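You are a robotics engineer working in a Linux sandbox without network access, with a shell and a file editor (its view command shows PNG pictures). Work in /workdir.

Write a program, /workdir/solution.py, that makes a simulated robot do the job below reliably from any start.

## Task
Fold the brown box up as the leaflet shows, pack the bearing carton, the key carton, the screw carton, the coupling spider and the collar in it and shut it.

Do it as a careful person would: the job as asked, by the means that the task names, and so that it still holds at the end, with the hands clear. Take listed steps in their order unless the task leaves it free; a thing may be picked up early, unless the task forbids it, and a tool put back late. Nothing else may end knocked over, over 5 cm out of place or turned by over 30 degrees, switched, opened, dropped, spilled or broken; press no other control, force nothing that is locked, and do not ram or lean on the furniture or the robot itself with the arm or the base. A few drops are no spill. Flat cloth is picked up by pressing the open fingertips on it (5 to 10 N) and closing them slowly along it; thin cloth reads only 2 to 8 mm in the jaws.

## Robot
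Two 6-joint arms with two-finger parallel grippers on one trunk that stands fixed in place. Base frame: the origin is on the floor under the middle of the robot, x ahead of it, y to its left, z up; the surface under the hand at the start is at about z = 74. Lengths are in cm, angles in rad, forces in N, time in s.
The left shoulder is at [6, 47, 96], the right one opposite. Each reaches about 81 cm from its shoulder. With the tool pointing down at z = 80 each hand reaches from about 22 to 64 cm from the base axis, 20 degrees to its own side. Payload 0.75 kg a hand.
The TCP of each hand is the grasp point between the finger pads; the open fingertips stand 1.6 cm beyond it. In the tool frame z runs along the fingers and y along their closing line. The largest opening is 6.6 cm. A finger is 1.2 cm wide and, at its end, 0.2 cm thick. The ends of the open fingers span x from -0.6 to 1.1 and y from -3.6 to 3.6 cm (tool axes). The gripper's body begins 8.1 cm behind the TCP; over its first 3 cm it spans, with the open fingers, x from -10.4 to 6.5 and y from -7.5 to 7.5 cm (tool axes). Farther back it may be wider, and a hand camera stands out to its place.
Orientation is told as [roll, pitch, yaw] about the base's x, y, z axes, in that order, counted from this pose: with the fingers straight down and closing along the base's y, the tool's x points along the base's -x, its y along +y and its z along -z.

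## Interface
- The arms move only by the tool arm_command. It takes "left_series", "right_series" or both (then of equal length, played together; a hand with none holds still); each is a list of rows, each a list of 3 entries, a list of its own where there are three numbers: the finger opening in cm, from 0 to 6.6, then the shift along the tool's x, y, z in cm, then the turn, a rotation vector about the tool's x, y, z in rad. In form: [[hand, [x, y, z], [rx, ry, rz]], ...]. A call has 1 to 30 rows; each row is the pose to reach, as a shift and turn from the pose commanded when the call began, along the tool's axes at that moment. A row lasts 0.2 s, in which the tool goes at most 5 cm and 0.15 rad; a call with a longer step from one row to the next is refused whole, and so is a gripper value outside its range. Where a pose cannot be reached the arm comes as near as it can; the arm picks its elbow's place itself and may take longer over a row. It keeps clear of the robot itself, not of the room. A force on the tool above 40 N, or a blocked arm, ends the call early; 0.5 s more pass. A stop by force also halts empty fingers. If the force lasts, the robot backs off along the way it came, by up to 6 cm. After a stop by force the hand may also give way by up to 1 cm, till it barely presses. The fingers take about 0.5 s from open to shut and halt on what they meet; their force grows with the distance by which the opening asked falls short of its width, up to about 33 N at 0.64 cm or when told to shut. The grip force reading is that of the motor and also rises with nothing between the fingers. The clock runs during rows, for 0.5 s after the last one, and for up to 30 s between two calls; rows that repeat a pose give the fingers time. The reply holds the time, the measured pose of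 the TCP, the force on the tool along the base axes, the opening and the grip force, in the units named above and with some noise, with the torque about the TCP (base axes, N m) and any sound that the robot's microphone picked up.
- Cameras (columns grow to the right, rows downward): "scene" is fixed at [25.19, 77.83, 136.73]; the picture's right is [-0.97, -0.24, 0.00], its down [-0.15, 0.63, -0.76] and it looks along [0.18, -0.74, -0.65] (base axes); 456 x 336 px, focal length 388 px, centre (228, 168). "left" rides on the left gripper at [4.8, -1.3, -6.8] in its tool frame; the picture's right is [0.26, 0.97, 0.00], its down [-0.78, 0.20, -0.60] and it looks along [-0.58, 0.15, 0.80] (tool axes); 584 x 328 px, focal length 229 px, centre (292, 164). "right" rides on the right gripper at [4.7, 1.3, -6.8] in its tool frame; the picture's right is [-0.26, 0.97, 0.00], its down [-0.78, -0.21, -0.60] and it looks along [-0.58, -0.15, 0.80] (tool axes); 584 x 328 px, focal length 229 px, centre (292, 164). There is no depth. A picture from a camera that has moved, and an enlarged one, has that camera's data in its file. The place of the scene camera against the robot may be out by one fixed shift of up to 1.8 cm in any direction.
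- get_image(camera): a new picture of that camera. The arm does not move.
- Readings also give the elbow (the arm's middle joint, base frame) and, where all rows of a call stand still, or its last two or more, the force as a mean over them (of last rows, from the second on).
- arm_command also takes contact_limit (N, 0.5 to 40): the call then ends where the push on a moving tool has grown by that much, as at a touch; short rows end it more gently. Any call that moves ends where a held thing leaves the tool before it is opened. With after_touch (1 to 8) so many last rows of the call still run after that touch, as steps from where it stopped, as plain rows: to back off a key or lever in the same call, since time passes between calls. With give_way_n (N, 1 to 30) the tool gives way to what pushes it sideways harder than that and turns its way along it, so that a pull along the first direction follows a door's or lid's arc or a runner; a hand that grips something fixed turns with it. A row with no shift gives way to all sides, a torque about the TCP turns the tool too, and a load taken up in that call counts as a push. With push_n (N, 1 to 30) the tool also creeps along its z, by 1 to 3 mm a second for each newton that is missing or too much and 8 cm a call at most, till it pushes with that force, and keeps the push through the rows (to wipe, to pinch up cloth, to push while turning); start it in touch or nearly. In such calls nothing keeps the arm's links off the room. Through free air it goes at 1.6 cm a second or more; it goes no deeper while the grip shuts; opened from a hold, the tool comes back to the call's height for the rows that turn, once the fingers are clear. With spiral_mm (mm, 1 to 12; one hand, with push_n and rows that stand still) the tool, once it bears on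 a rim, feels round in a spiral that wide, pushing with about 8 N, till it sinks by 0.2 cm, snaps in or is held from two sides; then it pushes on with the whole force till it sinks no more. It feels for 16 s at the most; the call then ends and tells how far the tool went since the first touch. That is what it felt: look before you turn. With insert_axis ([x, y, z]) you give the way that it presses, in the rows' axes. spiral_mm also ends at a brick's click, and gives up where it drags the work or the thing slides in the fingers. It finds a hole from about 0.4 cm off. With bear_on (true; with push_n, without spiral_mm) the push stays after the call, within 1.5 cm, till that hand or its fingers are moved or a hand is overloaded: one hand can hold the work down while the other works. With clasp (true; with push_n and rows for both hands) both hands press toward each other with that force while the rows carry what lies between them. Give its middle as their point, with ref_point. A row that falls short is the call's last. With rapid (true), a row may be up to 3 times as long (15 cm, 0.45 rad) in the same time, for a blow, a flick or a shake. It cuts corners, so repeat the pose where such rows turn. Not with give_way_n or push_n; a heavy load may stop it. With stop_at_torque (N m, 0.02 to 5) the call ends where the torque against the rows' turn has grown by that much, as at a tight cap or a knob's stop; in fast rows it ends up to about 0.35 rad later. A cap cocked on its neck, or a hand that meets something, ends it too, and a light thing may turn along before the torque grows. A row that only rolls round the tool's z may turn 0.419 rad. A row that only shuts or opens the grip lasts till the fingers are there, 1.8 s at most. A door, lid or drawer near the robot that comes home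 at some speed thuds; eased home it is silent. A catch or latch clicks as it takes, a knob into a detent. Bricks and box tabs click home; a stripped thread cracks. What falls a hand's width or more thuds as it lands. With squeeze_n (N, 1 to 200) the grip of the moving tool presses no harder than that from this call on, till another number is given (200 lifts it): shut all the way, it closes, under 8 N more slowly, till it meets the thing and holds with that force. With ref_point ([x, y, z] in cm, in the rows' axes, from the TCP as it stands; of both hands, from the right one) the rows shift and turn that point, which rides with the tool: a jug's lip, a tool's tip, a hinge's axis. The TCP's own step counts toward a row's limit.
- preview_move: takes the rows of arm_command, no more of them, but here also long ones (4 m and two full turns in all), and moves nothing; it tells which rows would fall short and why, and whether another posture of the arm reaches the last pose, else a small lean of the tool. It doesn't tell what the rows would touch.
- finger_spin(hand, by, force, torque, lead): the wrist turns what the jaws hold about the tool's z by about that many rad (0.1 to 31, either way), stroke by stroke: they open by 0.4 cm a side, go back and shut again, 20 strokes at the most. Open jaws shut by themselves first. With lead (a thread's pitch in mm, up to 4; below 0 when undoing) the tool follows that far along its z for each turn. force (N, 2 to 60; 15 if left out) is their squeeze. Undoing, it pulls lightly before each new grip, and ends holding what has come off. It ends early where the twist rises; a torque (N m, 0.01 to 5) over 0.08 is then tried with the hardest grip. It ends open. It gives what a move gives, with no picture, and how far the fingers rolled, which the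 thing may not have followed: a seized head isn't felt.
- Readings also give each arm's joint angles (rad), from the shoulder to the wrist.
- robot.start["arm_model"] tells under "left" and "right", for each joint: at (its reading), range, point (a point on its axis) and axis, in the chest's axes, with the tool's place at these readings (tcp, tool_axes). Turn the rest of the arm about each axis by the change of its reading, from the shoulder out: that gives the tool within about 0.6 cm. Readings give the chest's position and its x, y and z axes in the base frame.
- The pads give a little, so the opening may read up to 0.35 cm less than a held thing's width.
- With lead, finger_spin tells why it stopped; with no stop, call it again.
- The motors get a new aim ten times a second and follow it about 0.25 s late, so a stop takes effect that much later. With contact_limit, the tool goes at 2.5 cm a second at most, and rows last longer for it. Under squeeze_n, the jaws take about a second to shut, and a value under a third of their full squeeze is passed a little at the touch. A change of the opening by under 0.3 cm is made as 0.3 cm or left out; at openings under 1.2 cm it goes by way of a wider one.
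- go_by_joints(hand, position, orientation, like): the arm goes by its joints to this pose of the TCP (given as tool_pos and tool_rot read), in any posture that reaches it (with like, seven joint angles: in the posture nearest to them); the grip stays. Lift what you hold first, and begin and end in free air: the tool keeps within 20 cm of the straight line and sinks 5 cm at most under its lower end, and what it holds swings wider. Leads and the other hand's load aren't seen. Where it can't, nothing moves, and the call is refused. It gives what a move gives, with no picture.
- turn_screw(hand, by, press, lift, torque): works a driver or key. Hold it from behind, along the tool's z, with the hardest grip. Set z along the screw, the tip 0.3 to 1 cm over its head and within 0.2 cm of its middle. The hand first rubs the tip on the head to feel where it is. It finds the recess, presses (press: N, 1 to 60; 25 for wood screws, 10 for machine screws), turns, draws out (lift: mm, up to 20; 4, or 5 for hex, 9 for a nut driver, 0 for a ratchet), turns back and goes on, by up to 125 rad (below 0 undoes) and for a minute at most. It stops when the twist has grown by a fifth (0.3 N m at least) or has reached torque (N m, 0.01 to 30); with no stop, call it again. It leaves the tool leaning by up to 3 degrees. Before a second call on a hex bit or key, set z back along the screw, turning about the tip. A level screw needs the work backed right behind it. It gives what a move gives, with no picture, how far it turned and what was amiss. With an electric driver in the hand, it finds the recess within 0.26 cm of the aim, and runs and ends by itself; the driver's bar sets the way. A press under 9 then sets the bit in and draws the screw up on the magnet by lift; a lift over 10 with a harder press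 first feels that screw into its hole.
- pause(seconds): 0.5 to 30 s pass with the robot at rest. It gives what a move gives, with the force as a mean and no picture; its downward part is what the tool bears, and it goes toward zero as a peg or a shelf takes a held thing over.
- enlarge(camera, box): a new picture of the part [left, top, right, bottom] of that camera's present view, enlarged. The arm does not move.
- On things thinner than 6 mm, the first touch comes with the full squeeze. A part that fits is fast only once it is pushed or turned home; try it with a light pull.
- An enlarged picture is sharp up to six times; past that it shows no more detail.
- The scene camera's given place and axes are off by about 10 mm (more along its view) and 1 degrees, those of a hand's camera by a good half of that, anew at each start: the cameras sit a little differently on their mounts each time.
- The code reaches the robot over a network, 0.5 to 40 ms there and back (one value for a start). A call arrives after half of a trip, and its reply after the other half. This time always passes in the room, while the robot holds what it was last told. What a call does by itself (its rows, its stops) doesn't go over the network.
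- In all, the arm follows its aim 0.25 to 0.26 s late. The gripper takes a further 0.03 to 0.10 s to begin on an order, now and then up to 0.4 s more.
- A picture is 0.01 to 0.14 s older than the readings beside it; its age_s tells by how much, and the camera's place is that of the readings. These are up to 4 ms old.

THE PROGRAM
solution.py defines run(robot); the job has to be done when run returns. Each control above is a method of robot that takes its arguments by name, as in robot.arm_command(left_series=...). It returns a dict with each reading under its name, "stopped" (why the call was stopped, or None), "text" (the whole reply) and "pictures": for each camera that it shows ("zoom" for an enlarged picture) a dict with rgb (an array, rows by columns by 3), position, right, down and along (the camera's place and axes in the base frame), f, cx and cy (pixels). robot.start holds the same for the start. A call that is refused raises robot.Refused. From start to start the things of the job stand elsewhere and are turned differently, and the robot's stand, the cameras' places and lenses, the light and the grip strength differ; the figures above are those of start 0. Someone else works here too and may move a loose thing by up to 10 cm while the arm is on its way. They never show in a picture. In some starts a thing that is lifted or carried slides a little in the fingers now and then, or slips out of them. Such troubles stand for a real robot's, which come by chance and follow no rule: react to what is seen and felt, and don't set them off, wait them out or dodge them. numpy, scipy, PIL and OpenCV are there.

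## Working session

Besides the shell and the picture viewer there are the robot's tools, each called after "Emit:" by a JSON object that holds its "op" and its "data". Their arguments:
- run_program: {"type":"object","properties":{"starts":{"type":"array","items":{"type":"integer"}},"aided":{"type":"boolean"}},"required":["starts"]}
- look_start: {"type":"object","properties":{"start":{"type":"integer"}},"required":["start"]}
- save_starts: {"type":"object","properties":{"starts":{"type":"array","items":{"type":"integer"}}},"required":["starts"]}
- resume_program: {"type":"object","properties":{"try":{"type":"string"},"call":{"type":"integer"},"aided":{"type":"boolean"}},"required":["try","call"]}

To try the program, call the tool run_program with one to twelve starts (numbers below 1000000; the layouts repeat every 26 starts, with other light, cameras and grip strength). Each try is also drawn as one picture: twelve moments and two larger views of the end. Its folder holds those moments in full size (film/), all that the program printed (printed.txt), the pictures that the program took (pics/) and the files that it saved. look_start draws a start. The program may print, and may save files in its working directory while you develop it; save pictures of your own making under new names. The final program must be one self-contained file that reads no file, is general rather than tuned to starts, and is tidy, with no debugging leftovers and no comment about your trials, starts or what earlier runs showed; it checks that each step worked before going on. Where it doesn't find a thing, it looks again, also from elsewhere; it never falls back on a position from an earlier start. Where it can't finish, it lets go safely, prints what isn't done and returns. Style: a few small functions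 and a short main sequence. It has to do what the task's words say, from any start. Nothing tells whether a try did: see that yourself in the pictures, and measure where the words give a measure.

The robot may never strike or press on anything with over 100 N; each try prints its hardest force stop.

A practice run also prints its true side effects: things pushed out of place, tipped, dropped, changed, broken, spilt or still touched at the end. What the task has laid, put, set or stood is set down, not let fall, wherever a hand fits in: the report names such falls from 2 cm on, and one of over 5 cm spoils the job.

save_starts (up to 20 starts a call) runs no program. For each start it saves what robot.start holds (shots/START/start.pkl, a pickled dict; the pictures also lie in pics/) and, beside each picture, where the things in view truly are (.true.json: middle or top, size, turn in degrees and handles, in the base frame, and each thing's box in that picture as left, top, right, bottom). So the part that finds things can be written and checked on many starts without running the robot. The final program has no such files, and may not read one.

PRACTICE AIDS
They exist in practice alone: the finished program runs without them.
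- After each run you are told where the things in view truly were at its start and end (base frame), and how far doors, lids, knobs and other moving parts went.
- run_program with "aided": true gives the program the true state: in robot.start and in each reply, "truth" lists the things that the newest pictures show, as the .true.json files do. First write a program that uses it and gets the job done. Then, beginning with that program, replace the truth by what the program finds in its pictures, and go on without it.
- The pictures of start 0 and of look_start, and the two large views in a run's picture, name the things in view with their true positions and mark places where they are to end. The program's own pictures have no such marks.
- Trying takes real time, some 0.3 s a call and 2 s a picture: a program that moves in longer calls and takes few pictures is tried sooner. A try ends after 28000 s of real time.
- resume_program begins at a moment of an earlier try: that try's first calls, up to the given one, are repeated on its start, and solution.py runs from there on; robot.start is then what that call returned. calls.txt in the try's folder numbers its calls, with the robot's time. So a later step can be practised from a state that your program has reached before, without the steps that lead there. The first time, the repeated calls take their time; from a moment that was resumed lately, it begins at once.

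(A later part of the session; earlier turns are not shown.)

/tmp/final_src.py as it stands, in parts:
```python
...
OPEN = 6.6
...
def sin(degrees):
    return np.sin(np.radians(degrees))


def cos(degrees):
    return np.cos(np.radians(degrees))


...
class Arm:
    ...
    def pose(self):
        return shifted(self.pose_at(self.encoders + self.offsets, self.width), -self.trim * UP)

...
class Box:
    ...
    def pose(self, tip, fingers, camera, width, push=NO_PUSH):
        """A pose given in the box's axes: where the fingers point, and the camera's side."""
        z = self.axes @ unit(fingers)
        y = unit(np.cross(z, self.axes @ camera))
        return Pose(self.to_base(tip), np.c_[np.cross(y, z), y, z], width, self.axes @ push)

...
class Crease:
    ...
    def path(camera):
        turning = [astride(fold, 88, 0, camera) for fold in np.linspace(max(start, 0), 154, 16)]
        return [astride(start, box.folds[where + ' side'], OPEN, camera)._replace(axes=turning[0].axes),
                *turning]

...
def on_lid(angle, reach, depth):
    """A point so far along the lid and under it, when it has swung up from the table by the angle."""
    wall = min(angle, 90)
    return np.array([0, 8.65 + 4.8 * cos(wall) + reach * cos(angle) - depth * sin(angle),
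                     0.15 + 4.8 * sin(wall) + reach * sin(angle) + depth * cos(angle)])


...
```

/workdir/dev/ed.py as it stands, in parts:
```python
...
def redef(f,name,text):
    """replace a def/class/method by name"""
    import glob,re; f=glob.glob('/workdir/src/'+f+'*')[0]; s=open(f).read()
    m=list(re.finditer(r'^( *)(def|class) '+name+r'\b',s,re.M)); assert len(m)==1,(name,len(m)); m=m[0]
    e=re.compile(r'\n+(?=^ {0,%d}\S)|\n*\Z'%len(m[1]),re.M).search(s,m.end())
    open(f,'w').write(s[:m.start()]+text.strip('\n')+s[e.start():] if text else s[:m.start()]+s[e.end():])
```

```bash
cd /workdir; cat src/70_pack.py src/80_lid.py src/90_main.py
```

```text
# ------------------------------------------------------------------------------------- packing

SEARCH_POINTS = [(57, 16), (57, -12), (57, 32), (57, -28), (57, 2), (66, -16), (66, 16), (46, 28), (46, -24),
                 (52, 44), (52, -40), (46, 6), (46, -6), (32, 16), (32, -24), (32, 1), (32, -1)]
GRIP_HEIGHT = 0.45


def find_parts(rig, box):
    """Looks into the box and over the table till all parts are found; returns their places."""
    best = dict.fromkeys(PARTS, (0, None))
    for x, y in (box.place[:2], *SEARCH_POINTS):
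        unsure = [name for name in PARTS if best[name][0] < 0.78]
        if unsure:
            arm, other = rig.arms[::1 if y > 0 else -1]
            rig.travel({arm: overlooking(arm, [x, y, TABLE], 30), other: resting(other)})
            view = take_view(rig, arm)
            for name in unsure:
                best[name] = max(best[name], spot_part(view, box, name), key=lambda match: match[0])
    return {name: place for name, (quality, place) in best.items() if quality > 0.6}


def wall_distance(box, points):
    """How far these points are, seen from above, from the standing panels."""
    rim = box.to_base(box.folded(EDGES[0]))
    return cKDTree(rim[rim[:, 2] > TABLE + 3, :2]).query(np.array(points)[:, :2])[0]


def wall_room(box, pose):
    """The gap between the fingers and the walls, at the height of the rim."""
    corners = FINGER[:8] + [0, pose.width / 2, 0] - FINGERTIP
    fingers = box.from_base(pose.tip + np.array([corners, corners * [1, -1, 1]]) @ pose.axes.T)
    low, high = fingers[:, :4], fingers[:, 4:]
    beyond = np.abs(low + (high - low) * (5 - low[..., 2:]) / (high - low)[..., 2:])[..., :2].max(2) - 8.15
    return (-beyond if ground_at(box, pose.tip) > TABLE else beyond).min()


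def hand_corners(pose):
    """The outermost points of the hand: its bracket, its camera and the ends of its rail."""
    return pose.tip + np.array([[-11.5, 0, -11], [6.5, 0, -9], [0, 7.5, -10], [0, -7.5, -10]]) @ pose.axes.T


def part_distance(name, place, points):
    beyond = np.abs((points - place[:3]) @ about_z(np.radians(place[3])))[:, :2]
    return np.linalg.norm(np.maximum(beyond - [PARTS[name].bar[0] / 2, PARTS[name].width / 2], 0), axis=1)


def gripping(tip, heading, lean, camera, width):
    """The fingers on both sides of the heading and leaning toward it; camera is 1 for ahead."""
    ahead = np.array([cos(heading), sin(heading), 0])
    y, z = camera * np.cross(ahead, UP), sin(lean) * ahead - cos(lean) * UP
    return Pose(np.array(tip, float), np.c_[np.cross(y, z), y, z], width)


def backed_off(pose, distance):
    return shifted(pose, -distance * pose.axes[:, 2])


def setting_down(box, arm, name, grip):
    """The cost and the pose of the best way to set a part, held by this grip, in its place."""
    part, pitch, choices = PARTS[name], np.degrees(np.arcsin(grip.axes[2, 0])), [(np.inf, grip)]
    tip, across = box.to_base([*part.slot, CARD + GRIP_HEIGHT]), bearing(box.axes @ part.closing)
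    for tilt, side, skew in product(range(-9, 10, 3), (90, -90), (0, -15, 15, -30, 30) if part.symmetry < 90 else [0]):
        pose = gripping(tip, across + side + skew, pitch + tilt, 1, part.width)
        if arm.reaches(pose, 0.04) and arm.reaches(shifted(pose, 7 * UP), 0.04):
            room = min(0.4, wall_room(box, pose), *np.max(hand_corners(pose)[:, ::2] - [STAND_FRONT, STAND_TOP], 1) - 2)
            choices.append((2 * abs(tilt) + 40 * (0.4 - room), pose._replace(width=0)))
    return min(choices, key=lambda choice: choice[0])


def best_grip(rig, box, name, places):
    """The cost, arm and pose of the handiest grip; there is no arm if the part is too far off."""
    part, place, choices = PARTS[name], places[name], [(np.inf, None, None)]
    for arm, heading, camera in product(rig.arms, place[3] + np.arange(0, 360, part.symmetry), (1, -1)):
        for lean in range(0, 17, 4):
            pose = gripping(place[:3] + GRIP_HEIGHT * UP, heading, lean, camera, min(part.width + 1.8, OPEN))
            if arm.reaches(pose, 0.05) and arm.reaches(backed_off(pose, 9), 0.05):
                tips = pose.tip + np.outer([-0.5, 0.5], pose.width * pose.axes[:, 1])
                room = min([1.2, wall_room(box, pose) + 0.5]
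                           + [part_distance(other, places[other], tips).min() for other in set(places) - {name}])
                overhang = max(hand_corners(pose)[0, 0] - place[0] - 7, 0)
                cost = lean + 50 * (1.2 - room) + 10 * overhang + setting_down(box, arm, name, pose)[0]
                choices.append((cost, arm, pose))
    return min(choices, key=lambda choice: choice[0])


def slide_nearer(rig, name, place):
    """Draws a far part into easy reach under the fingertips."""
    top = place[:3] + PARTS[name].bar[2] * UP
    arm, other = sorted(rig.arms, key=lambda arm: np.linalg.norm(top - arm.shoulder))
    goal = np.array([50.0, 16.0 * arm.side, top[2]])
    poses = [gripping(top + 0.2 * UP, bearing(top - arm.shoulder), lean, -1, 2.6) for lean in range(0, 45, 2)]
    pose = next((pose for pose in poses if arm.reaches(pose, 0.03)), poses[-1])
    push = 5 * unit(goal - top) - 12 * UP
    rig.travel({other: resting(other)})
    rig.hover(arm, pose, 6)
    rig.move(arm, shifted(pose, UP), wait=0)
    rig.move(arm, pose, pose._replace(push=-12 * UP), step=0.4)
    rig.move(arm, pose._replace(push=push), shifted(pose, goal - top)._replace(push=push), step=1.0)


def pick_up(rig, box, arm, name, place, grip):
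    """Takes a last look at a part and grips it; returns the grip as it was made."""
    part, other = PARTS[name], rig.arms[arm.side > 0]
    rig.travel({other: resting(other)})
    above = backed_off(grip, 8.5)._replace(width=OPEN)
    rig.hover(arm, above, above.tip[2] - TABLE)
    quality, seen = spot_part(take_view(rig, arm), box, name)
    if quality < 0.5 or np.linalg.norm(seen[:2] - place[:2]) > 2:
        raise Failed(f'the {name} is not where it was')
    twist = (seen[3] - place[3] + part.symmetry / 2) % part.symmetry - part.symmetry / 2
    grip = Pose(seen[:3] + GRIP_HEIGHT * UP, about_z(np.radians(twist) * (name != 'collar')) @ grip.axes, grip.width)
    rig.move(arm, backed_off(grip, 6), backed_off(grip, 2.5), wait=0)
    rig.move(arm, grip, step=0.7)
    rig.move(arm, grip._replace(width=0), squeeze_n=16, wait=4)
    if not 1.5 < arm.width < part.width + 0.6:
        raise Failed(f'the {name} is not in the fingers')
    return grip


def carry(rig, box, arm, pose):
    """Carries a part to above this pose, no higher than the other parts and the walls demand."""
    steps = [arm.aim, *arm.by_joints(pose)]
    heights = TABLE + np.interp(wall_distance(box, [step.tip for step in steps]), [6, 11], [7.0, 3.5])
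    heights = np.maximum.accumulate(heights)
    rig.play({arm: arm.straight([shifted(step, (z - step.tip[2]) * UP) for step, z in zip(steps, heights)], 2, 0.12)})
    rig.restate(arm)


def put_in(rig, box, arm, name, grip):
    """Sets the part that is held by this grip down in its place in the box."""
    held, arm.laden = arm.width, True
    pose = setting_down(box, arm, name, grip)[1]
    carry(rig, box, arm, pose)
    if arm.width < 1:
        raise Failed(f'the {name} slipped out of the fingers')
    rig.move(arm, shifted(pose, 2 * UP), wait=0)
    rig.move(arm, pose, step=0.5)
    arm.laden = False
    rig.move(arm, pose._replace(width=held + 0.8), squeeze_n=200, wait=2)


def in_place(box, name, place):
    """Whether a part lies in its own place, clear of where the wings and the flap go in."""
    corners = box.from_base(part_corners(name, place))
    return np.linalg.norm(corners.mean((0, 1))[:2] - PARTS[name].slot) < 1.2 and np.abs(corners[..., :2]).max() < 7.5


def pack(rig, box):
    """Puts the parts in, the handiest first, and looks at all of them after each."""
    places, packed, tried = {}, set(), []

    def all_in():
        places.clear()
        places.update(find_parts(rig, box))
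        packed.difference_update([name for name in places if not in_place(box, name, places[name])])
        return packed == set(PARTS)

    def step():
        loose = [name for name in places if name not in packed]
        if not loose:
            raise Failed('not found: ' + ', '.join(set(PARTS) - packed))
        astray = [name for name in loose if places[name][2] > TABLE]
        grips = {name: best_grip(rig, box, name, places) for name in astray or loose}
        name = min(grips, key=lambda name: grips[name][0])
        arm, grip = grips[name][1:]
        tried.append(name)
        if arm is None or not astray and tried.count(name) % 4 == 0:
            slide_nearer(rig, name, places[name])
        else:
            put_in(rig, box, arm, name, pick_up(rig, box, arm, name, places[name], grip))
            packed.add(name)

    bring_between_hands(rig, box, 1)
    until(rig, box, 'pack the parts', all_in, step, tries=16)


# ----------------------------------------------------------------------------------------- lid

def on_lid(angle, reach, depth):
    """A point so far along the lid and under it, when it has swung up from the table by the angle."""
    wall = min(angle, 90)
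    return np.array([0, 8.65 + 4.8 * cos(wall) + reach * cos(angle) - depth * sin(angle),
                     0.15 + 4.8 * sin(wall) + reach * sin(angle) + depth * cos(angle)])


def steady(rig, box, arm):
    """Holds the box down by its far wall."""
    def astride():
        return box.pose([8.15, -3.5, 3.3], [0, sin(32), -cos(32)], [0, 1, 0], 2.4)

    approach(rig, box, arm, astride())
    rig.move(arm, astride(), astride()._replace(width=0), wait=4)
    check_card(arm, 'wall')
    rig.move(arm, astride()._replace(width=0, push=-6 * UP))


def withdraw(rig, box, arm):
    """Lets go of the wall and clears the way for the lid."""
    pose = shifted(arm.aim, 0)._replace(width=2.4)
    rig.move(arm, pose, wait=3)
    rig.move(arm, backed_off(pose, 4), shifted(pose, box.axes @ [0, -15, 8]))


def raise_back(rig, box):
    """Lifts back wall and lid by the rear of a wing, far enough to stay up."""
    def holding(angle, width=0):
        return box.pose(on_lid(angle, 6.0, 2.0) - [7.7, 0, 0], [0, sin(angle / 3), -cos(angle / 3)],
                        [0, 1, 0], width, 3 * np.array([0, cos(angle + 45), sin(angle + 45)]) * (angle > 0))

    back, front = rig.ends(box)
    bring_between_hands(rig, box, 1.8)
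    steady(rig, box, front)
    approach(rig, box, back, holding(0, 3))
    rig.move(back, holding(0, 3), holding(0), squeeze_n=15, wait=4)
    check_card(back, 'wing')
    rig.move(back, *map(holding, range(5, 71, 5)))
    rig.robot.pause(seconds=5)
    rig.move(back, holding(55), holding(40), holding(40, 3), squeeze_n=200, wait=3)
    rig.rise(back, 18)
    withdraw(rig, box, front)
    box.folds['back wall'] = 23


def behind_lid(box, angle):
    """One fingertip behind the lid, with the lid's end between the open fingers."""
    lean = np.interp(angle, [40, 90], [50, 33])
    slope, depth = max(angle, 86 - lean), np.interp(angle, [50, 100, 150], [4.0, 2.3, 3.5])
    tip = on_lid(angle, 16.4, -0.15) - depth * np.array([0, cos(slope), sin(slope)])
    tip[::2] = np.interp(angle, [40, 100], [4.5, 0]), max(tip[2], 0.5)
    across = np.array([0, cos(lean), -sin(lean)])
    return box.pose(tip - OPEN / 2 * across, [0, -sin(lean), -cos(lean)], [-1, 0, 0], OPEN)


def spanning(box, front, rear, push=NO_PUSH):
    """The two fingertips at these points, one behind the other along v."""
    across = rear - front
    return box.pose((front + rear) / 2, [0, across[2], -across[1]], [-1, 0, 0], np.linalg.norm(across), push)


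def backing(box, angle, gap=0.0):
    """One fingertip on the lid near its hinge and the other behind the back wall."""
    front, v = on_lid(angle, 5.5, -0.15), 8.8 + gap
    return spanning(box, front, np.array([0, v, front[2] - np.sqrt(OPEN ** 2 - (v - front[1]) ** 2)]))


def tucking(box, angle, fold, push=NO_PUSH):
    """One fingertip on the lid near its end and the other on the flap, folded so far."""
    on_flap = on_lid(angle, 16.3 + 3.0 * cos(fold) + 0.15 * sin(fold), 3.0 * sin(fold) - 0.15 * cos(fold))
    return spanning(box, on_flap, on_lid(angle, 13.5, -0.15), push)


def lid_angle(box):
    return box.folds['back wall'] + box.folds['lid']


def swing_lid(rig, box):
    """Pushes the lid over from behind and ends with that hand across its hinge."""
    back, front = rig.ends(box)
    start = min(lid_angle(box) - 5, 135)
    end = box.folded({name: np.array([[0, 29.75, 0]]) for name in PANELS})[list(PANELS).index('lid')]
    offset = box.axes @ (end - on_lid(lid_angle(box), 16.3, 0))

    def pushing(angle):
        return shifted(behind_lid(box, angle), offset * np.interp(angle - start, [5, 35], [1, 0]))

    if start < 70:
        steady(rig, box, front)
    beyond = shifted(pushing(start), box.axes @ [0, 5 * cos(start + 8), 5 * sin(start + 8)])
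    rig.hover(back, beyond, max(20, end[2] + 8))
    rig.move(back, beyond, pushing(start))
    if start < 70:
        rig.move(back, *map(pushing, np.linspace(start, 100, 10)), step=1.0)
        withdraw(rig, box, front)
    rig.move(back, *map(pushing, np.linspace(start if start >= 70 else 100, 140, 7)), step=1.0)
    rig.move(back, *[spanning(box, on_lid(145, reach + 6.5, -0.8), on_lid(145, reach, -0.15))
                     for reach in (12, 8, 4, 0)], step=1.0)
    rig.move(back, backing(box, 148, 1.2), backing(box, 152, 0.2), step=0.7)


def tuck_flap(rig, box, arm):
    """Bends the flap under, far enough to pass behind the front wall, and lowers it in."""
    rig.hover(arm, tucking(box, 158, 50), 18)
    for angle, fold, push in ((158, 50, 0), (158, 65, 0), (158, 80, 3), (158, 95, 6), (158, 110, 9),
                              (160, 120, 10), (164, 120, 10), (168, 115, 10), (171, 110, 10)):
        rig.move(arm, tucking(box, angle, fold, np.array([0, push, 0])), step=0.6)
    rig.move(arm, spanning(box, on_lid(172, 19.5, -0.6), on_lid(172, 13.5, -0.15)), step=0.6)


def press_lid(rig, box, arm):
    """Presses the lid down with one fingertip till the other meets the top of the front wall."""
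    for height, force in ((6.8, 0), (6.0, 5), (5.1, 10)):
        rig.move(arm, box.pose([0, -6.6, height], -UP, [-1, 0, 0], 3.5, -force * UP), step=0.4)


def close_lid(rig, box):
    back, front = rig.ends(box)
    if lid_angle(box) < 168:
        swing_lid(rig, box)
        tuck_flap(rig, box, front)
        press_lid(rig, box, front)
        rig.move(back, shifted(back.aim, box.axes @ [0, 2, 2]), shifted(back.aim, box.axes @ [0, 6, 8]))
    else:
        rig.hover(front, box.pose([0, -6.6, 7], -UP, [-1, 0, 0], 3.5), 12)
        press_lid(rig, box, front)
    rig.robot.pause(seconds=5)
    box.folds.update({'back wall': 88, 'lid': 92, 'flap': 88})


def shut(rig, box):
    hinges = 'back wall', 'lid'
    until(rig, box, 'raise the back wall', lambda: lid_angle(box) > 14, partial(raise_back, rig, box), hinges)
    until(rig, box, 'shut the lid', lambda: lid_angle(box) > 177, partial(close_lid, rig, box), hinges)


# ---------------------------------------------------------------------------------------- main

def run(robot):
    rig = Rig(robot)
    jobs = {'folding the box': fold_box, 'packing the parts': pack, 'shutting the lid': shut}
    try:
        box = calibrate(rig)
        look(rig, box)
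        for job in list(jobs):
            jobs[job](rig, box)
            del jobs[job]
    except (Failed, robot.Refused) as trouble:
        let_go(rig)
        print(f'Gave up: {trouble}. Not done: {", ".join(jobs)}.')
```

```bash
cd /workdir; cat dev/h.py dev/t0.py dev/t7.py dev/mk.py
```

```text
# ================= dev harness =================
import sys, pickle, base64, traceback, time, inspect
np.set_printoptions(precision=2, suppress=True, linewidth=200)
def F(v,n=1): return ' '.join(f'%.{n}f'%a for a in v)
SHORT={'front wall':'fw','wall top':'wt','inner wall':'iw','back wall':'bw','lid':'lid','flap':'flap','far side':'fs','near side':'ns','far front ear':'ffe','near front ear':'nfe','far back ear':'fbe','near back ear':'nbe','far wing':'fwg','near wing':'nwg'}
class Spy:
    def __init__(s,robot):
        s.r=robot; s.start=robot.start; s.n=0; s.true={}; s.place=None; s.side=1; s.things={}; s.shown={}; s.fresh=set(); s.verbose=True; s.rig=None; s.log=[]; s.tilt=0; s.pics=[]; s.box=None; s.full=MOCK or open('full.txt','w')
        s.scene=robot.start.get('pictures',{}).get('scene'); s.note(robot.start)
    def note(s,r):
        th={t['name']:t for t in r.get('truth',[])}; s.things.update(th); s.fresh=set()
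        if 'brown box' in th:
            b=th['brown box']; c=np.array(b['centre']); num=0; s.tilt=b['tilt']
            for n,d in(('back wall',8.65j),('front wall',-8.65j),('left side',-8.15),('right side',8.15)):
                if 'brown box '+n in th: num+=complex(*(np.array(th['brown box '+n]['pivot'])-c)[:2])*np.conj(d)
            y=np.degrees(np.angle(num)) if num else b['yaw']; s.side=1 if abs(y)<90 else -1
            s.place=np.array([c[0],c[1],(y+90)%180-90]); s.fresh.add('floor')
        for k,t in th.items():
            if k.startswith('brown box ') and 'now' in t:
                k=k[10:].replace('lid wing','wing').replace('lid flap','flap').replace('right','far' if s.side>0 else 'near').replace('left','near' if s.side>0 else 'far'); s.true[k]=t['now']; s.fresh.add(k)
    def news(s):
        o=[f'{SHORT[k]}={v:.0f}' for k,v in s.true.items() if abs(v-s.shown.get(k,0))>1.9]
        s.shown.update({k:v for k,v in s.true.items() if abs(v-s.shown.get(k,0))>1.9})
        if s.place is not None and np.abs((s.place-s.shown.get('place',0))*[1,1,.3]).max()>.25: s.shown['place']=s.place; o.append('@'+F(s.place))
        if s.tilt>1: o.append(f'tilt{s.tilt}')
        return ' '.join(o)
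    def __getattr__(s,name):
        def call(**k):
            r=getattr(s.r,name)(**k); s.n+=1; s.note(r)
            if name=='get_image' and k['camera']!='scene' and not MOCK:
                a=s.rig.arms[k['camera']=='right']; fr=inspect.stack(0)[1:]; b=next((f.frame.f_locals['box'] for f in fr if f.frame.f_locals.get('box')),None)
                s.pics.append(dict(n=s.n,hand=a.name,truth=r.get('truth'),pic={k_:v for k_,v in r['pictures'][a.name].items() if k_!='rgb'},arm={k_:v for k_,v in a.__dict__.items() if k_!='aim'},box=b and (b.place.copy(),b.lid_side,dict(b.folds)),true=(s.place,s.side,dict(s.true),set(s.fresh)),by=[f.function for f in fr[1:5]]))
            if name=='arm_command':
                st=[f for f in inspect.stack(0)[1:] if f.function not in('play','move','travel')][0]; o=[]
                for a in s.rig.arms:
                    a.read(r)
                    if a.name+'_series' in k: o.append(f"{a.name[0]} e[{F(a.pose().tip-a.aim.tip)}] F[{F(a.force,0)}] w{a.width:.2f} g{a.grip:.0f}")
                extra=[l[:150] for l in r['text'].split('\n') if not l.startswith(('clock','left_','right_','chest','left joints','right joints','stops so far'))]
                s.log.append((s.n,st.function,[tuple(a.pose()) for a in s.rig.arms],dict(s.true),s.place,s.side))
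                line=' '.join([str(s.n),st.function,*o,s.news(),*extra])
                if not MOCK:
                    print(line,file=s.full,flush=True)
                    if st.function in LOUD: print(line)
            return r
        return call
    def zoom(s,P,half=16):
        p=s.scene;d=np.array(P)-p['position'];z=d@p['along'];x=(d@p['right'])/z*p['f']+p['cx'];y=(d@p['down'])/z*p['f']+p['cy'];k=half/z*p['f']
        return s.enlarge(camera='scene',box=[max(0,int(x-k*1.357)),max(0,int(y-k)),min(456,int(x+k*1.357)),min(336,int(y+k))])
def checkpoint(rig,box,tag,**more):
    s=rig.robot; print('CHECKPOINT',tag,s.n)
    if not MOCK: pickle.dump(dict(n=s.n,arms=[{k:(tuple(v) if k=='aim' else v) for k,v in a.__dict__.items()} for a in rig.arms],box=box.__dict__,more=more,spy={k:s.__dict__[k] for k in('true','place','side','shown','things')},scene={k:v for k,v in s.scene.items() if k!='rgb'}),open(f'cp_{tag}.pkl','wb'))
def run(robot):
    global MOCK
    MOCK=robot.__class__.__name__=='Mock'; out=sys.stdout
    if not MOCK: sys.stdout=open('out.txt','w',buffering=1)
    spy=Spy(robot); box=None; st=RESUME and pickle.loads(base64.b64decode(RESUME))
    if st:
        rig=Rig.__new__(Rig); rig.robot=spy; rig.arms=[Arm.__new__(Arm) for _ in 'lr']; rig.clicks=0
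        for a,d in zip(rig.arms,st['arms']): a.__dict__.update(d); a.aim=Pose(*a.aim); a.laden=False
        box=Box([0,0,0],1); box.__dict__.update(st['box']); spy.__dict__.update(st['spy']); spy.n=st['n']; spy.scene=st['scene']; spy.more=st['more']
        if MOCK: robot.put(rig.arms)
    else: rig=Rig(spy)
    spy.rig=rig; spy.verbose=not MOCK
    if MOCK: robot.spy=spy
    try: trial(rig,box,spy)
    except Failed as e: print("FAILED",e,[f.name for f in traceback.extract_tb(e.__traceback__)])
    except Exception: print(traceback.format_exc()[-700:])
    finally:
        sys.stdout=out
        if not MOCK: pickle.dump(spy.log,open('log.pkl','wb')); pickle.dump(spy.pics,open('pics.pkl','wb'))
def wrap(name,after):
    f=globals()[name]
    def g(rig,box,*a,**k):
        before=box.place.copy(); r=f(rig,box,*a,**k)
        if not MOCK: after(rig.robot,rig,box,before,r,*a)
        elif name=='find_parts' and len(r)<5: print(rig.robot.n,'missing',set(PARTS)-set(r))
        return r
    globals()[name]=g
def _look(s,rig,box,before,r,*loose):
    print(s.n,'LOOK %.2f @'%r,F(box.place),'err',F(box.place-s.place,2),*[f"{SHORT[k]} {box.folds[k]:.0f}/{s.true.get(k,0):.0f}{'' if k in s.fresh else '?'}" for k in loose],'trim',F([a.trim for a in rig.arms],2))
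wrap('look',_look)
wrap('glance',lambda s,rig,box,before,r,arm:print('   glance',arm.name[0],inspect.stack(0)[3].function,'%.2f %d'%r,'d',F(box.place-before,2)) if r[0]<.7 or np.abs((box.place-before)*[1,1,.3]).max()>.2 else None)
def s_sides(rig,box): look(rig,box); fold_sides(rig,box)
def s_ears(rig,box): lift_edge(rig,box,'inner wall'); [fold_ear(rig,box,w) for w in EARS]
def s_front(rig,box): fold_front(rig,box)
def s_wings(rig,box): fold_lid_edges(rig,box)
def s_pack(rig,box): pack(rig,box)
def s_lid(rig,box): shut(rig,box)
STAGES=['cal','sides','ears','front','wings','pack','lid']; LAST='lid'; LOUD=()
def trial(rig,box,spy):
    spy.verbose=False; todo=STAGES[STAGES.index(spy.more['stage'] if box else 'cal')+1:STAGES.index(LAST)+1]
    if not box:
        box=calibrate(rig); checkpoint(rig,box,'cal',stage='cal')
    for st in todo: globals()['s_'+st](rig,box); checkpoint(rig,box,st,stage=st)

def _parts(s,rig,box,before,r):
    o=[]
    for k in PARTS:
        t=s.things.get(k); m=PARTS[k].symmetry
        if k not in r: o.append(k[:3]+' MISSING '+F(t['centre']))
        elif t:
            e=np.r_[r[k][:2]-t['centre'][:2]-(box.place-s.place)[:2],((r[k][3]-t['yaw']+m/2)%m-m/2)*(k!='collar')/10]
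            if np.abs(e).max()>.55 or t['tilt']>3: o.append(k[:3]+' err '+F(e)+f" tilt{t['tilt']}")
    print(s.n,'PARTS',*o)
wrap('find_parts',_parts)
wrap('put_in',lambda s,rig,box,before,r,arm,k,g:print(s.n,'PUT',k[:3],arm.name[0],'off',F(Box(s.place,s.side).from_base(np.array(s.things[k]['centre']))[:2]-PARTS[k].slot),'yaw',s.things[k]['yaw']))
wrap('pick_up',lambda s,rig,box,before,r,arm,k,*a:print(s.n,'PICK',k[:3],'w %.2f'%arm.width))

_let_go=let_go
def let_go(rig):
    print('   at',rig.robot.n,[f'{f.name}:{f.line[:60]}' for f in traceback.extract_tb(sys.exc_info()[2]) if f.name not in('until','g','step','play','move','travel')][-2:]); _let_go(rig)

_slide=slide_nearer
def slide_nearer(rig,name,place,*a): print(rig.robot.n,'SLIDE',name[:3],F(place)); _slide(rig,name,place,*a)
_pick=pick_up
def pick_up(rig,box,arm,name,place,grip):
    c,p=setting_down(box,arm,name,grip); print(rig.robot.n,'FETCH',name[:3],arm.name[0],F(place),'pitch %.0f -> %.0f cost %.0f'%(*np.degrees(np.arcsin([grip.axes[2,0],p.axes[2,0]])),c)); return _pick(rig,box,arm,name,place,grip)
LAST='lid'
"""mk.py experiment [run-prefix checkpoint]"""
import sys,glob,base64,pickle
src=''.join(open(f).read() for f in sorted(glob.glob('/workdir/src/*.py')))
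if len(sys.argv)>1:
    res=None
    if len(sys.argv)>3:
        f=sorted(glob.glob(f'/workdir/runs/{sys.argv[2]}*/cp_{sys.argv[3]}.pkl'),key=len)[0]; res=base64.b64encode(open(f,'rb').read()); print('resume',f.split('/')[-2],'call',pickle.load(open(f,'rb'))['n'])
    src+=open('/workdir/dev/h.py').read()+f'RESUME={res!r}\n'+open('/workdir/dev/t0.py').read()+open(f'/workdir/dev/{sys.argv[1]}.py').read()
open('/workdir/solution.py','w').write(src.rstrip('\n')+'\n')
```

```bash
cd /workdir; cat dev/plan.py dev/mock.py dev/ed.py oo; ls runs | tail -12
```

```text
import sys; sys.path.insert(0,'/workdir/dev')
import v
from v import *
from geo import gripper,cloud
CL={w:cloud(gripper(w),1.2) for w in range(8)}
class Robot:
    start=pickle.load(open('/workdir/shots/0/start.pkl','rb'))
    def pause(s,**k): pass
class Dry(Rig):
    def __init__(s): Rig.__init__(s,Robot()); s.w={}; s.bad={}
    def restate(s,a): pass
    def move(s,arm,*poses,**k): s.play({arm:arm.straight(poses,2.5,.2)})
    def travel(s,g): s.play({a:a.by_joints(p) for a,p in g.items()})
    def play(s,paths,**k):
        f=sys._getframe(1)
        while f.f_code.co_name in('move','travel','hover','rise','approach','land'): f=f.f_back
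        f=f'{f.f_code.co_name}:{f.f_lineno-f.f_code.co_firstlineno}'
        def note(k,x): s.w[k]=min(s.w.get(k,(99,'')),(round(float(x),1),f))
        for a,P in paths.items():
            for p in P:
                a.aim=p; a.width=max(p.width,.2); C=(CL[int(round(max(p.width,0)))]-FINGERTIP)@p.axes.T+p.tip
                note('reach',60.5-np.linalg.norm(p.tip-p.axes@(FINGERTIP+HAND*UP)-a.shoulder)); q=a.joints(p); note('lim',np.degrees(min((q-JOINT_MIN)[[0,1,3,4,5]].min(),(JOINT_MAX-q).min())))
                for KEY in(31.5,41.5): note(f'k{KEY:.0f}',min(np.linalg.norm(np.maximum(np.abs(C-[x,KEY,z])-h,0),axis=1).min() for x,z,h in((30.5,84.6,[.8,3.6,.8]),(30.5,80,[.4,.4,5]),(30.5,76.1,[3,3,2.1]),(47.5,75.5,[9.5,5,1.5]))))
if __name__=='__main__':
  v.glance=v.bring=lambda *a:None
  for side,x,y in eval(sys.argv[1]):
    r=Dry(); b=Box([x,y,0],side); b.folds.update({k:90 for k in PANELS if k not in('floor','lid','back wall')}); stand_back(r,b); r.w={}
    raise_back(r,b); b.folds['lid']=-2; stand_back(r,b); close_lid(r,b); print(side,x,y,*[f'{k} {a} {f}' for k,(a,f) in r.w.items()],sep=' | ')
"""kinematic dry run of solution.py"""
import sys,pickle,runpy,inspect; sys.path.insert(0,'/workdir/dev')
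from lib0 import *
from geo import gripper,cloud,cKDTree
CL={w:cloud(gripper(w),1.) for w in range(8)}
from lay import load
COLS={'bearing carton':(30,70,160),'key carton':(40,120,65),'screw carton':(215,110,40),'coupling spider':(200,45,40),'collar':(28,27,30)}
class Mock:
    def __init__(s,n):
        s.start=pickle.load(open(f'/workdir/shots/{n}/start.pkl','rb'));s.start['truth']=[];s.q={h:joints(s.start,h) for h in SIDE};s.w={h:6.6 for h in SIDE}
        th=load(n);b=th['brown box'];s.box=g['Box']([*b['centre'][:2],(b['yaw']+90)%180-90],1 if abs(b['yaw'])<90 else -1)
        th.setdefault('coupling spider',dict(centre=[57,-3,74.8],yaw=0,size=[4.4,4.4,1.6]))
        s.parts={k:[np.array(th[k]['centre']),th[k]['yaw'],np.array(th[k]['size'])] for k in COLS}
    def put(s,arms):
        for a in arms: s.q[a.name]=ik(a.name,*a.told);a.mount=a.mount*0;a.offsets=a.offsets*0;a.card_shade=np.array([165,.47,.06])
    def state(s):
        r=dict(s.start);r['text']='clock'+' heard: click'*any(f.function=='press_home' for f in inspect.stack(0))
        for h in SIDE:
            p,R=fk(h,s.q[h]);g=-SIDE[h];r[h+'_tool_pos']=p;r[h+'_tool_rot']=to_rpy(R);r[h+'_joint angles']=np.insert(s.q[h]*[g,1,1,g,1,g],2,0);r[h+'_width']=max(s.w[h],.2)
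        return r
    def arm_command(s,**k):
        for h in SIDE:
            if h+'_series' in k:
                P=fk(h,s.q[h]);P_w=s.w[h];w,d,a=k[h+'_series'][-1];s.q[h]=iknear(h,P[0]+P[1]@d,P[1]@rv(a),s.q[h]);s.w[h]=w;Q=fk(h,s.q[h])
                for v in s.parts.values():
                    t=P[0]+P[1]@TIP;e=t-v[0]
                    if w<2.7 and np.hypot(*e[:2])<1.6 and e[2]<1.7:
                        m=Q[0]+Q[1]@TIP-t
                        if P_w>1 and w<.1: s.w[h]=v[2][1];v[0]=v[0]+m;v[1]+=np.degrees(lg(Q[1]@P[1].T)[2])
                        else: v[0]=v[0]+m*[1,1,0]
                    elif np.hypot(*e[:2])<1.6: v[0][2]=min(v[0][2],74.3+v[2][2]/2)
        return s.state()
    def pause(s,**k): return s.state()
    enlarge=go_by_joints=pause
    def get_image(s,camera):
        if camera=='scene': return {'text':''}
        import cv2
        p=dict(s.start['pictures'][camera]);a,A=fk(camera,joints(s.start,camera));b,B=fk(camera,s.q[camera])
        for k in('right','down','along'): p[k]=B@A.T@p[k]
        p['position']=b+B@A.T@(p['position']-a);M=np.c_[p['right'],p['down'],p['along']]
        fr=inspect.stack(0)[1:]
        if not any(f.function=='calibrate' for f in fr): s.box=next((f.frame.f_locals['box'] for f in fr if f.frame.f_locals.get('box')),s.box)
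        im=np.zeros((328,584,3),np.uint8);im[:]=(108,116,126)
        def fill(P,c):
            d=(P-p['position'])@M;x=d[:,:2]/np.maximum(d[:,2:],.5)*p['f']+[p['cx']-.5,p['cy']-.5];big=np.zeros((984,1752),np.uint8)
            cv2.fillConvexPoly(layer,cv2.convexHull(((x*3+1)*16).astype(np.int32)),c,shift=4)
        layer=cv2.resize(im,None,fx=3,fy=3)
        for P in np.split(s.box.to_base(s.box.folded(g['CORNERS'])),g['CORNER_SPLITS']): fill(P,(200,170,122))
        for k,(c,yaw,size) in s.parts.items():
            for P in g['part_corners'](k,np.array([*(c-[0,0,size[2]/2]),yaw])): fill(P,COLS[k])
        for P in gripper(s.w[camera])[:2]: fill(P@B.T+b,(25,25,25))
        p['rgb']=cv2.resize(layer,(584,328),interpolation=cv2.INTER_AREA);return {'text':'','pictures':{camera:p}}
KEY=float(sys.argv[2]) if len(sys.argv)>2 else 41.5
g=runpy.run_path('/workdir/solution.py');play=g['Rig'].play
def check(rig,paths,**k):
    if rig.robot.n>int(sys.argv[3] if len(sys.argv)>3 else 1150): sys.exit('too long')
    worst=[99,99,9,99,0,99]
    for a in rig.arms: a.trim=0
    for i in range(max(map(len,paths.values()))):
        C=[]
        for a in rig.arms:
            p=paths[a][min(i,len(paths[a])-1)] if a in paths else a.aim;c=CL[int(round(max(0,p.width)))];C.append((c-TIP)@p.axes.T+p.tip)
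            if a in paths:
                worst[0]=min(worst[0],np.maximum(C[-1][:,0]-18,C[-1][:,2]-83.3).min());worst[3]=min(worst[3],C[-1][c[:,2]<-7,2].min()-74);q=a.joints(p)-a.offsets;worst[2]=min(worst[2],q[4]);worst[4]=max(worst[4],q[1]);worst[5]=min(worst[5],*[np.linalg.norm(np.maximum(np.abs(C[-1]-[x,KEY,z])-h,0),axis=1).min() for x,z,h in((30.5,84.6,[.8,3.6,.8]),(30.5,80,[.4,.4,5]),(30.5,76.1,[3,3,2.1]),(47.5,75.5,[9.5,5,1.5]))])
        worst[1]=min(worst[1],cKDTree(C[0]).query(C[1][::2],distance_upper_bound=5)[0].min())
    if worst[0]<2.5 or worst[1]<2 or worst[2]<.22 or worst[3]<1.2 or worst[4]>1.17 or worst[5]<2: print('call',rig.robot.n+1,[f.function for f in inspect.stack(0)[1:6] if f.function not in('play','move','travel')][:2],'platform %.1f hands %.1f q5 %.2f body z %.1f q2 %.2f key %.1f'%tuple(worst))
    return play(rig,paths,**k)
g['Rig'].play=check
g['run'](Mock(int(sys.argv[1])))
def sub(f,a,b):
    import glob; f=glob.glob('/workdir/src/'+f+'*')[0] if f[0].isdigit() else f
    s=open(f).read(); assert s.count(a)==1,(f,a,s.count(a)); open(f,'w').write(s.replace(a,b))
def redef(f,name,text):
    """replace a def/class/method by name"""
    import glob,re; f=glob.glob('/workdir/src/'+f+'*')[0]; s=open(f).read()
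    m=list(re.finditer(r'^( *)(def|class) '+name+r'\b',s,re.M)); assert len(m)==1,(name,len(m)); m=m[0]
    e=re.compile(r'\n+(?=^ {0,%d}\S)|\n*\Z'%len(m[1]),re.M).search(s,m.end())
    open(f,'w').write(s[:m.start()]+text.strip('\n')+s[e.start():] if text else s[:m.start()]+s[e.end():])
#!/bin/sh
p=${1:-$(ls runs | tail -1 | cut -c1-3)}
for d in runs/$p*; do echo == $d; grep -v CHECK $d/out.txt | grep -E "${2:-.}" | cut -c1-${3:-170}; done
072_start20
072_start24
072_start5
073_start17
074_start12
074_start17
074_start20
075_start12
076_start12
077_start24
077_start4
077_start46
```

```bash
cd /workdir; python dev/plan.py "list(product([1],(33,34.5,36),(-5.5,-7.5)))"; python dev/lay.py | head -40
```

```text
1 | 33 | -5.5 | reach 5.4 raise_back:12 | lim 21.1 swing_lid:21 | k32 0.1 swing_lid:14 | k42 3.7 swing_lid:14
1 | 33 | -7.5 | reach 3.5 raise_back:12 | lim 17.8 raise_back:12 | k32 0.6 swing_lid:14 | k42 4.7 swing_lid:14
1 | 34.5 | -5.5 | reach 4.8 raise_back:12 | lim 21.4 raise_back:12 | k32 1.6 swing_lid:14 | k42 5.2 swing_lid:14
1 | 34.5 | -7.5 | reach 3.0 raise_back:12 | lim 16.3 raise_back:12 | k32 1.7 swing_lid:14 | k42 5.9 swing_lid:14
1 | 36 | -5.5 | reach 4.3 raise_back:12 | lim 19.9 raise_back:12 | k32 2.1 swing_lid:14 | k42 5.9 swing_lid:14
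1 | 36 | -7.5 | reach 2.4 raise_back:12 | lim 14.4 raise_back:12 | k32 3.0 swing_lid:14 | k42 6.7 swing_lid:14
1 no coupling spider
```

```bash
cd /workdir; cat > /tmp/e.py <<'E'
import sys; sys.path.insert(0,'dev')
from ed import *
redef('80','behind_lid','''
def behind_lid(box, angle):
    """One fingertip behind the lid, with the lid's end between the open fingers.

    While the lid is low, the hand keeps to its far corner, away from the tools beside the mat.
    """
    lean, aside = np.interp(angle, [40, 90], [50, 33]), np.interp(angle, [40, 100], [1, 0])
    slope, depth = max(angle, 86 - lean), np.interp(angle, [50, 100, 150], [4.0, 2.3, 3.5])
    tip = on_lid(angle, 16.4, -0.15) - depth * np.array([0, cos(slope), sin(slope)])
    tip[::2] = 5.3 * aside, max(tip[2], 0.5)
    across = np.array([0, cos(lean), -sin(lean)])
    return box.pose(tip - OPEN / 2 * across, [-0.3 * aside, -sin(lean), -cos(lean)], [-1, 0, 0], OPEN)
''')
E
python /tmp/e.py; python dev/plan.py "list(product([1],(31,33,34.5),(-4,-5.5)))+[(-1,33,0),(-1,31,2)]"
```

```text
1 | 31 | -4 | reach 7.4 raise_back:12 | lim 19.4 swing_lid:21 | k32 1.3 swing_lid:14 | k42 4.6 swing_lid:14
1 | 31 | -5.5 | reach 6.0 raise_back:12 | lim 19.1 swing_lid:21 | k32 1.7 swing_lid:14 | k42 5.5 swing_lid:14
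1 | 33 | -4 | reach 6.8 raise_back:12 | lim 21.3 swing_lid:21 | k32 1.3 swing_lid:14 | k42 4.9 swing_lid:14
1 | 33 | -5.5 | reach 5.4 raise_back:12 | lim 21.1 swing_lid:21 | k32 1.9 swing_lid:14 | k42 5.5 swing_lid:14
1 | 34.5 | -4 | reach 6.2 raise_back:12 | lim 22.9 swing_lid:21 | k32 1.3 swing_lid:14 | k42 4.9 swing_lid:14
1 | 34.5 | -5.5 | reach 4.8 raise_back:12 | lim 21.4 raise_back:12 | k32 1.9 swing_lid:14 | k42 5.5 swing_lid:14
-1 | 33 | 0 | reach 8.3 tuck_flap:6 | lim 22.4 swing_lid:21 | k32 6.3 stand_back:4 | k42 9.0 withdraw:4
-1 | 31 | 2 | reach 9.3 raise_back:12 | lim 19.9 swing_lid:21 | k32 4.2 stand_back:4 | k42 6.6 withdraw:4
```

```bash
cd /workdir; ./oo 075 . 200 | head -30; grep -E "roll_front|press_home" runs/074_start12/full.txt | cut -c1-150 | tail -12; cat dev/t6.py
```

```text
== runs/075_start12
   glance r raise_front 0.90 287 d 0.25 0.24 -0.36
374 roll_front r e[0.3 -0.1 0.0] F[-3 -2 3] w3.21 g0 
375 roll_front r e[0.3 -0.2 0.2] F[-3 -4 -0] w3.21 g0 fw=86
376 roll_front r e[0.1 0.6 0.5] F[-1 -2 -4] w3.48 g0 wt=3 fw=90
377 roll_front r e[0.1 0.7 0.6] F[-3 -4 4] w3.48 g0 wt=6 iw=25
378 roll_front r e[0.1 0.6 0.5] F[-2 -4 8] w3.54 g1 wt=10 iw=32
379 roll_front r e[0.1 0.5 0.5] F[-2 -3 2] w3.54 g2 wt=13 iw=37
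380 roll_front r e[0.1 0.5 0.4] F[0 -3 6] w3.56 g2 wt=19 iw=43
381 roll_front r e[0.1 0.1 0.3] F[-2 -4 7] w3.54 g2 wt=27 iw=46
382 roll_front r e[0.0 -0.2 -0.2] F[-2 -3 6] w2.62 g2 wt=48 iw=51
383 roll_front r e[0.0 -0.3 -0.2] F[-2 -4 6] w2.94 g0 wt=65 iw=48
384 roll_front r e[0.0 -0.2 -0.1] F[-1 -3 4] w3.24 g0 wt=76 iw=46
385 roll_front r e[0.1 -0.1 -0.1] F[-1 -3 6] w3.27 g4 ffe=90 wt=87
386 roll_front r e[0.2 -0.1 0.2] F[3 4 0] w2.89 g1 wt=96 iw=49 stopped in row 2 (right hand): the held thing left the tool; the commanded pose is now the measured one
387 roll_front r e[0.3 -0.2 0.2] F[-0 -1 -2] w2.73 g4 
388 roll_front r e[0.4 0.5 1.0] F[3 2 -3] w1.65 g30 wt=86 fw=89 iw=78 @33.3 -7.7 0.2 tilt2
389 roll_front r e[0.3 0.3 0.8] F[4 6 -5] w1.13 g33 wt=71 iw=103
390 roll_front r e[0.5 0.3 1.0] F[-4 -5 2] w0.92 g27 iw=108 ns=90
391 roll_front r e[0.6 0.3 1.1] F[-4 -6 3] w0.89 g25 wt=75 fw=90 iw=106
392 roll_front r e[0.2 0.4 0.8] F[4 6 -4] w0.84 g23 wt=67 iw=113 @33.0 -7.3 0.7
393 roll_front r e[0.2 0.4 1.0] F[2 2 -3] w2.97 g1 wt=64 fw=85 iw=77 @33.0 -8.1 0.7
   glance r press_home 0.60 423 d -0.32 -0.23 0.87
399 press_home r e[0.1 0.0 0.1] F[0 0 2] w4.94 g0 
400 press_home r e[0.1 0.1 0.2] F[0 0 2] w4.94 g0 wt=54 iw=65
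401 press_home r e[0.1 0.0 -0.0] F[-1 -2 11] w4.97 g0 iw=69
402 press_home r e[0.0 0.1 -0.1] F[2 3 21] w4.97 g0 wt=49 iw=74
403 press_home r e[0.1 0.1 -0.1] F[2 2 27] w4.97 g0 ffe=91 wt=45 iw=77 nfe=92
404 press_home r e[0.0 0.1 0.1] F[3 4 -2] w4.94 g0 ffe=88 wt=49 iw=61 nfe=89 @32.8 -8.7 0.4
409 LOOK 0.87 @ 32.4 -8.3 0.6 err -0.38 0.37 0.64 fw 58/52 wt 91/49 iw 120/61 trim -0.05 0.15
382 roll_front r e[0.1 -0.1 0.1] F[-5 -7 3] w0.84 g33 
383 roll_front r e[0.1 -0.1 0.1] F[-4 -9 4] w0.92 g34 wt=61
384 roll_front r e[0.2 -0.2 0.3] F[-6 -11 8] w1.05 g34 iw=118
385 roll_front r e[0.2 -0.3 0.3] F[-6 -13 9] w1.30 g33 @33.3 -7.9 0.2
386 roll_front r e[0.2 -0.1 0.1] F[4 4 -1] w0.81 g33 iw=120
387 roll_front r e[0.2 0.2 0.1] F[4 6 -3] w3.02 g1 wt=49 iw=107
393 press_home r e[0.1 0.0 0.1] F[1 1 3] w5.00 g0 iw=75
394 press_home r e[0.1 0.1 0.3] F[2 1 4] w5.00 g0 wt=37 fw=48 iw=84
395 press_home r e[0.1 0.0 -0.0] F[-1 -2 12] w5.00 g0 iw=86
396 press_home r e[0.1 0.0 -0.1] F[2 1 21] w5.00 g0 
397 press_home r e[0.1 0.1 -0.1] F[2 0 29] w5.00 g0 ffe=90 nfe=91
398 press_home r e[0.0 0.2 0.1] F[3 5 -2] w5.00 g0 ffe=88 wt=34 iw=70 ns=90
LAST='front'; LOUD=('roll_front','press_home')
def roll_front(rig, box, arm):
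    def rolling(fold):
        top, radius = min(0.8 * fold, 85), np.interp(fold, [0, 60, 100, 150], [0.6, 1.1, 2.1, 3.9])
        v = -8.65 + 0.66 * sin(top) + radius * sin(fold) - 0.15 * cos(fold)
        z = 4.96 + 0.66 * cos(top) + radius * cos(fold) + 0.15 * sin(fold)
        roll = np.interp(fold, [30, 140], [45, 0])
        push = 20/(radius+.66) * np.array([0, max(cos(fold), 0), -sin(fold)])
        return at_front(box, v, z, roll, 3.5 if fold < 80 else (v + 8.7) / cos(roll), 1, push)
    poses = [at_front(box, -8.65 - 6.5 * cos(angle), 6.5 * sin(angle), 45, 3.2, 1) for angle in range(38, 89, 10)]
    rig.move(arm, at_front(box, -18, 5, 45, 3.2, 1))
    rig.move(arm, *poses, step=1.0)
    for f in range(0, 150, 30): rig.move(arm, *map(rolling,range(f+3,f+31,3)))
    for roll in (0, 8, 0, -8, -16):
        rig.move(arm, at_front(box, -8.3, 1.5, roll, 0, 1), wait=2)
    for roll in (-18,-14,-10,-6,-2):
        rig.move(arm, at_front(box, -7.85+(roll+13)*.06, 1.3, roll, 1.5, 1,-5*UP), swing=.02)
    rig.move(arm, at_front(box, -8.3, 1.9, 0, 3, 0), wait=4)
    box.folds.update({'front wall': 90, 'wall top': 70, 'inner wall': 108})
```

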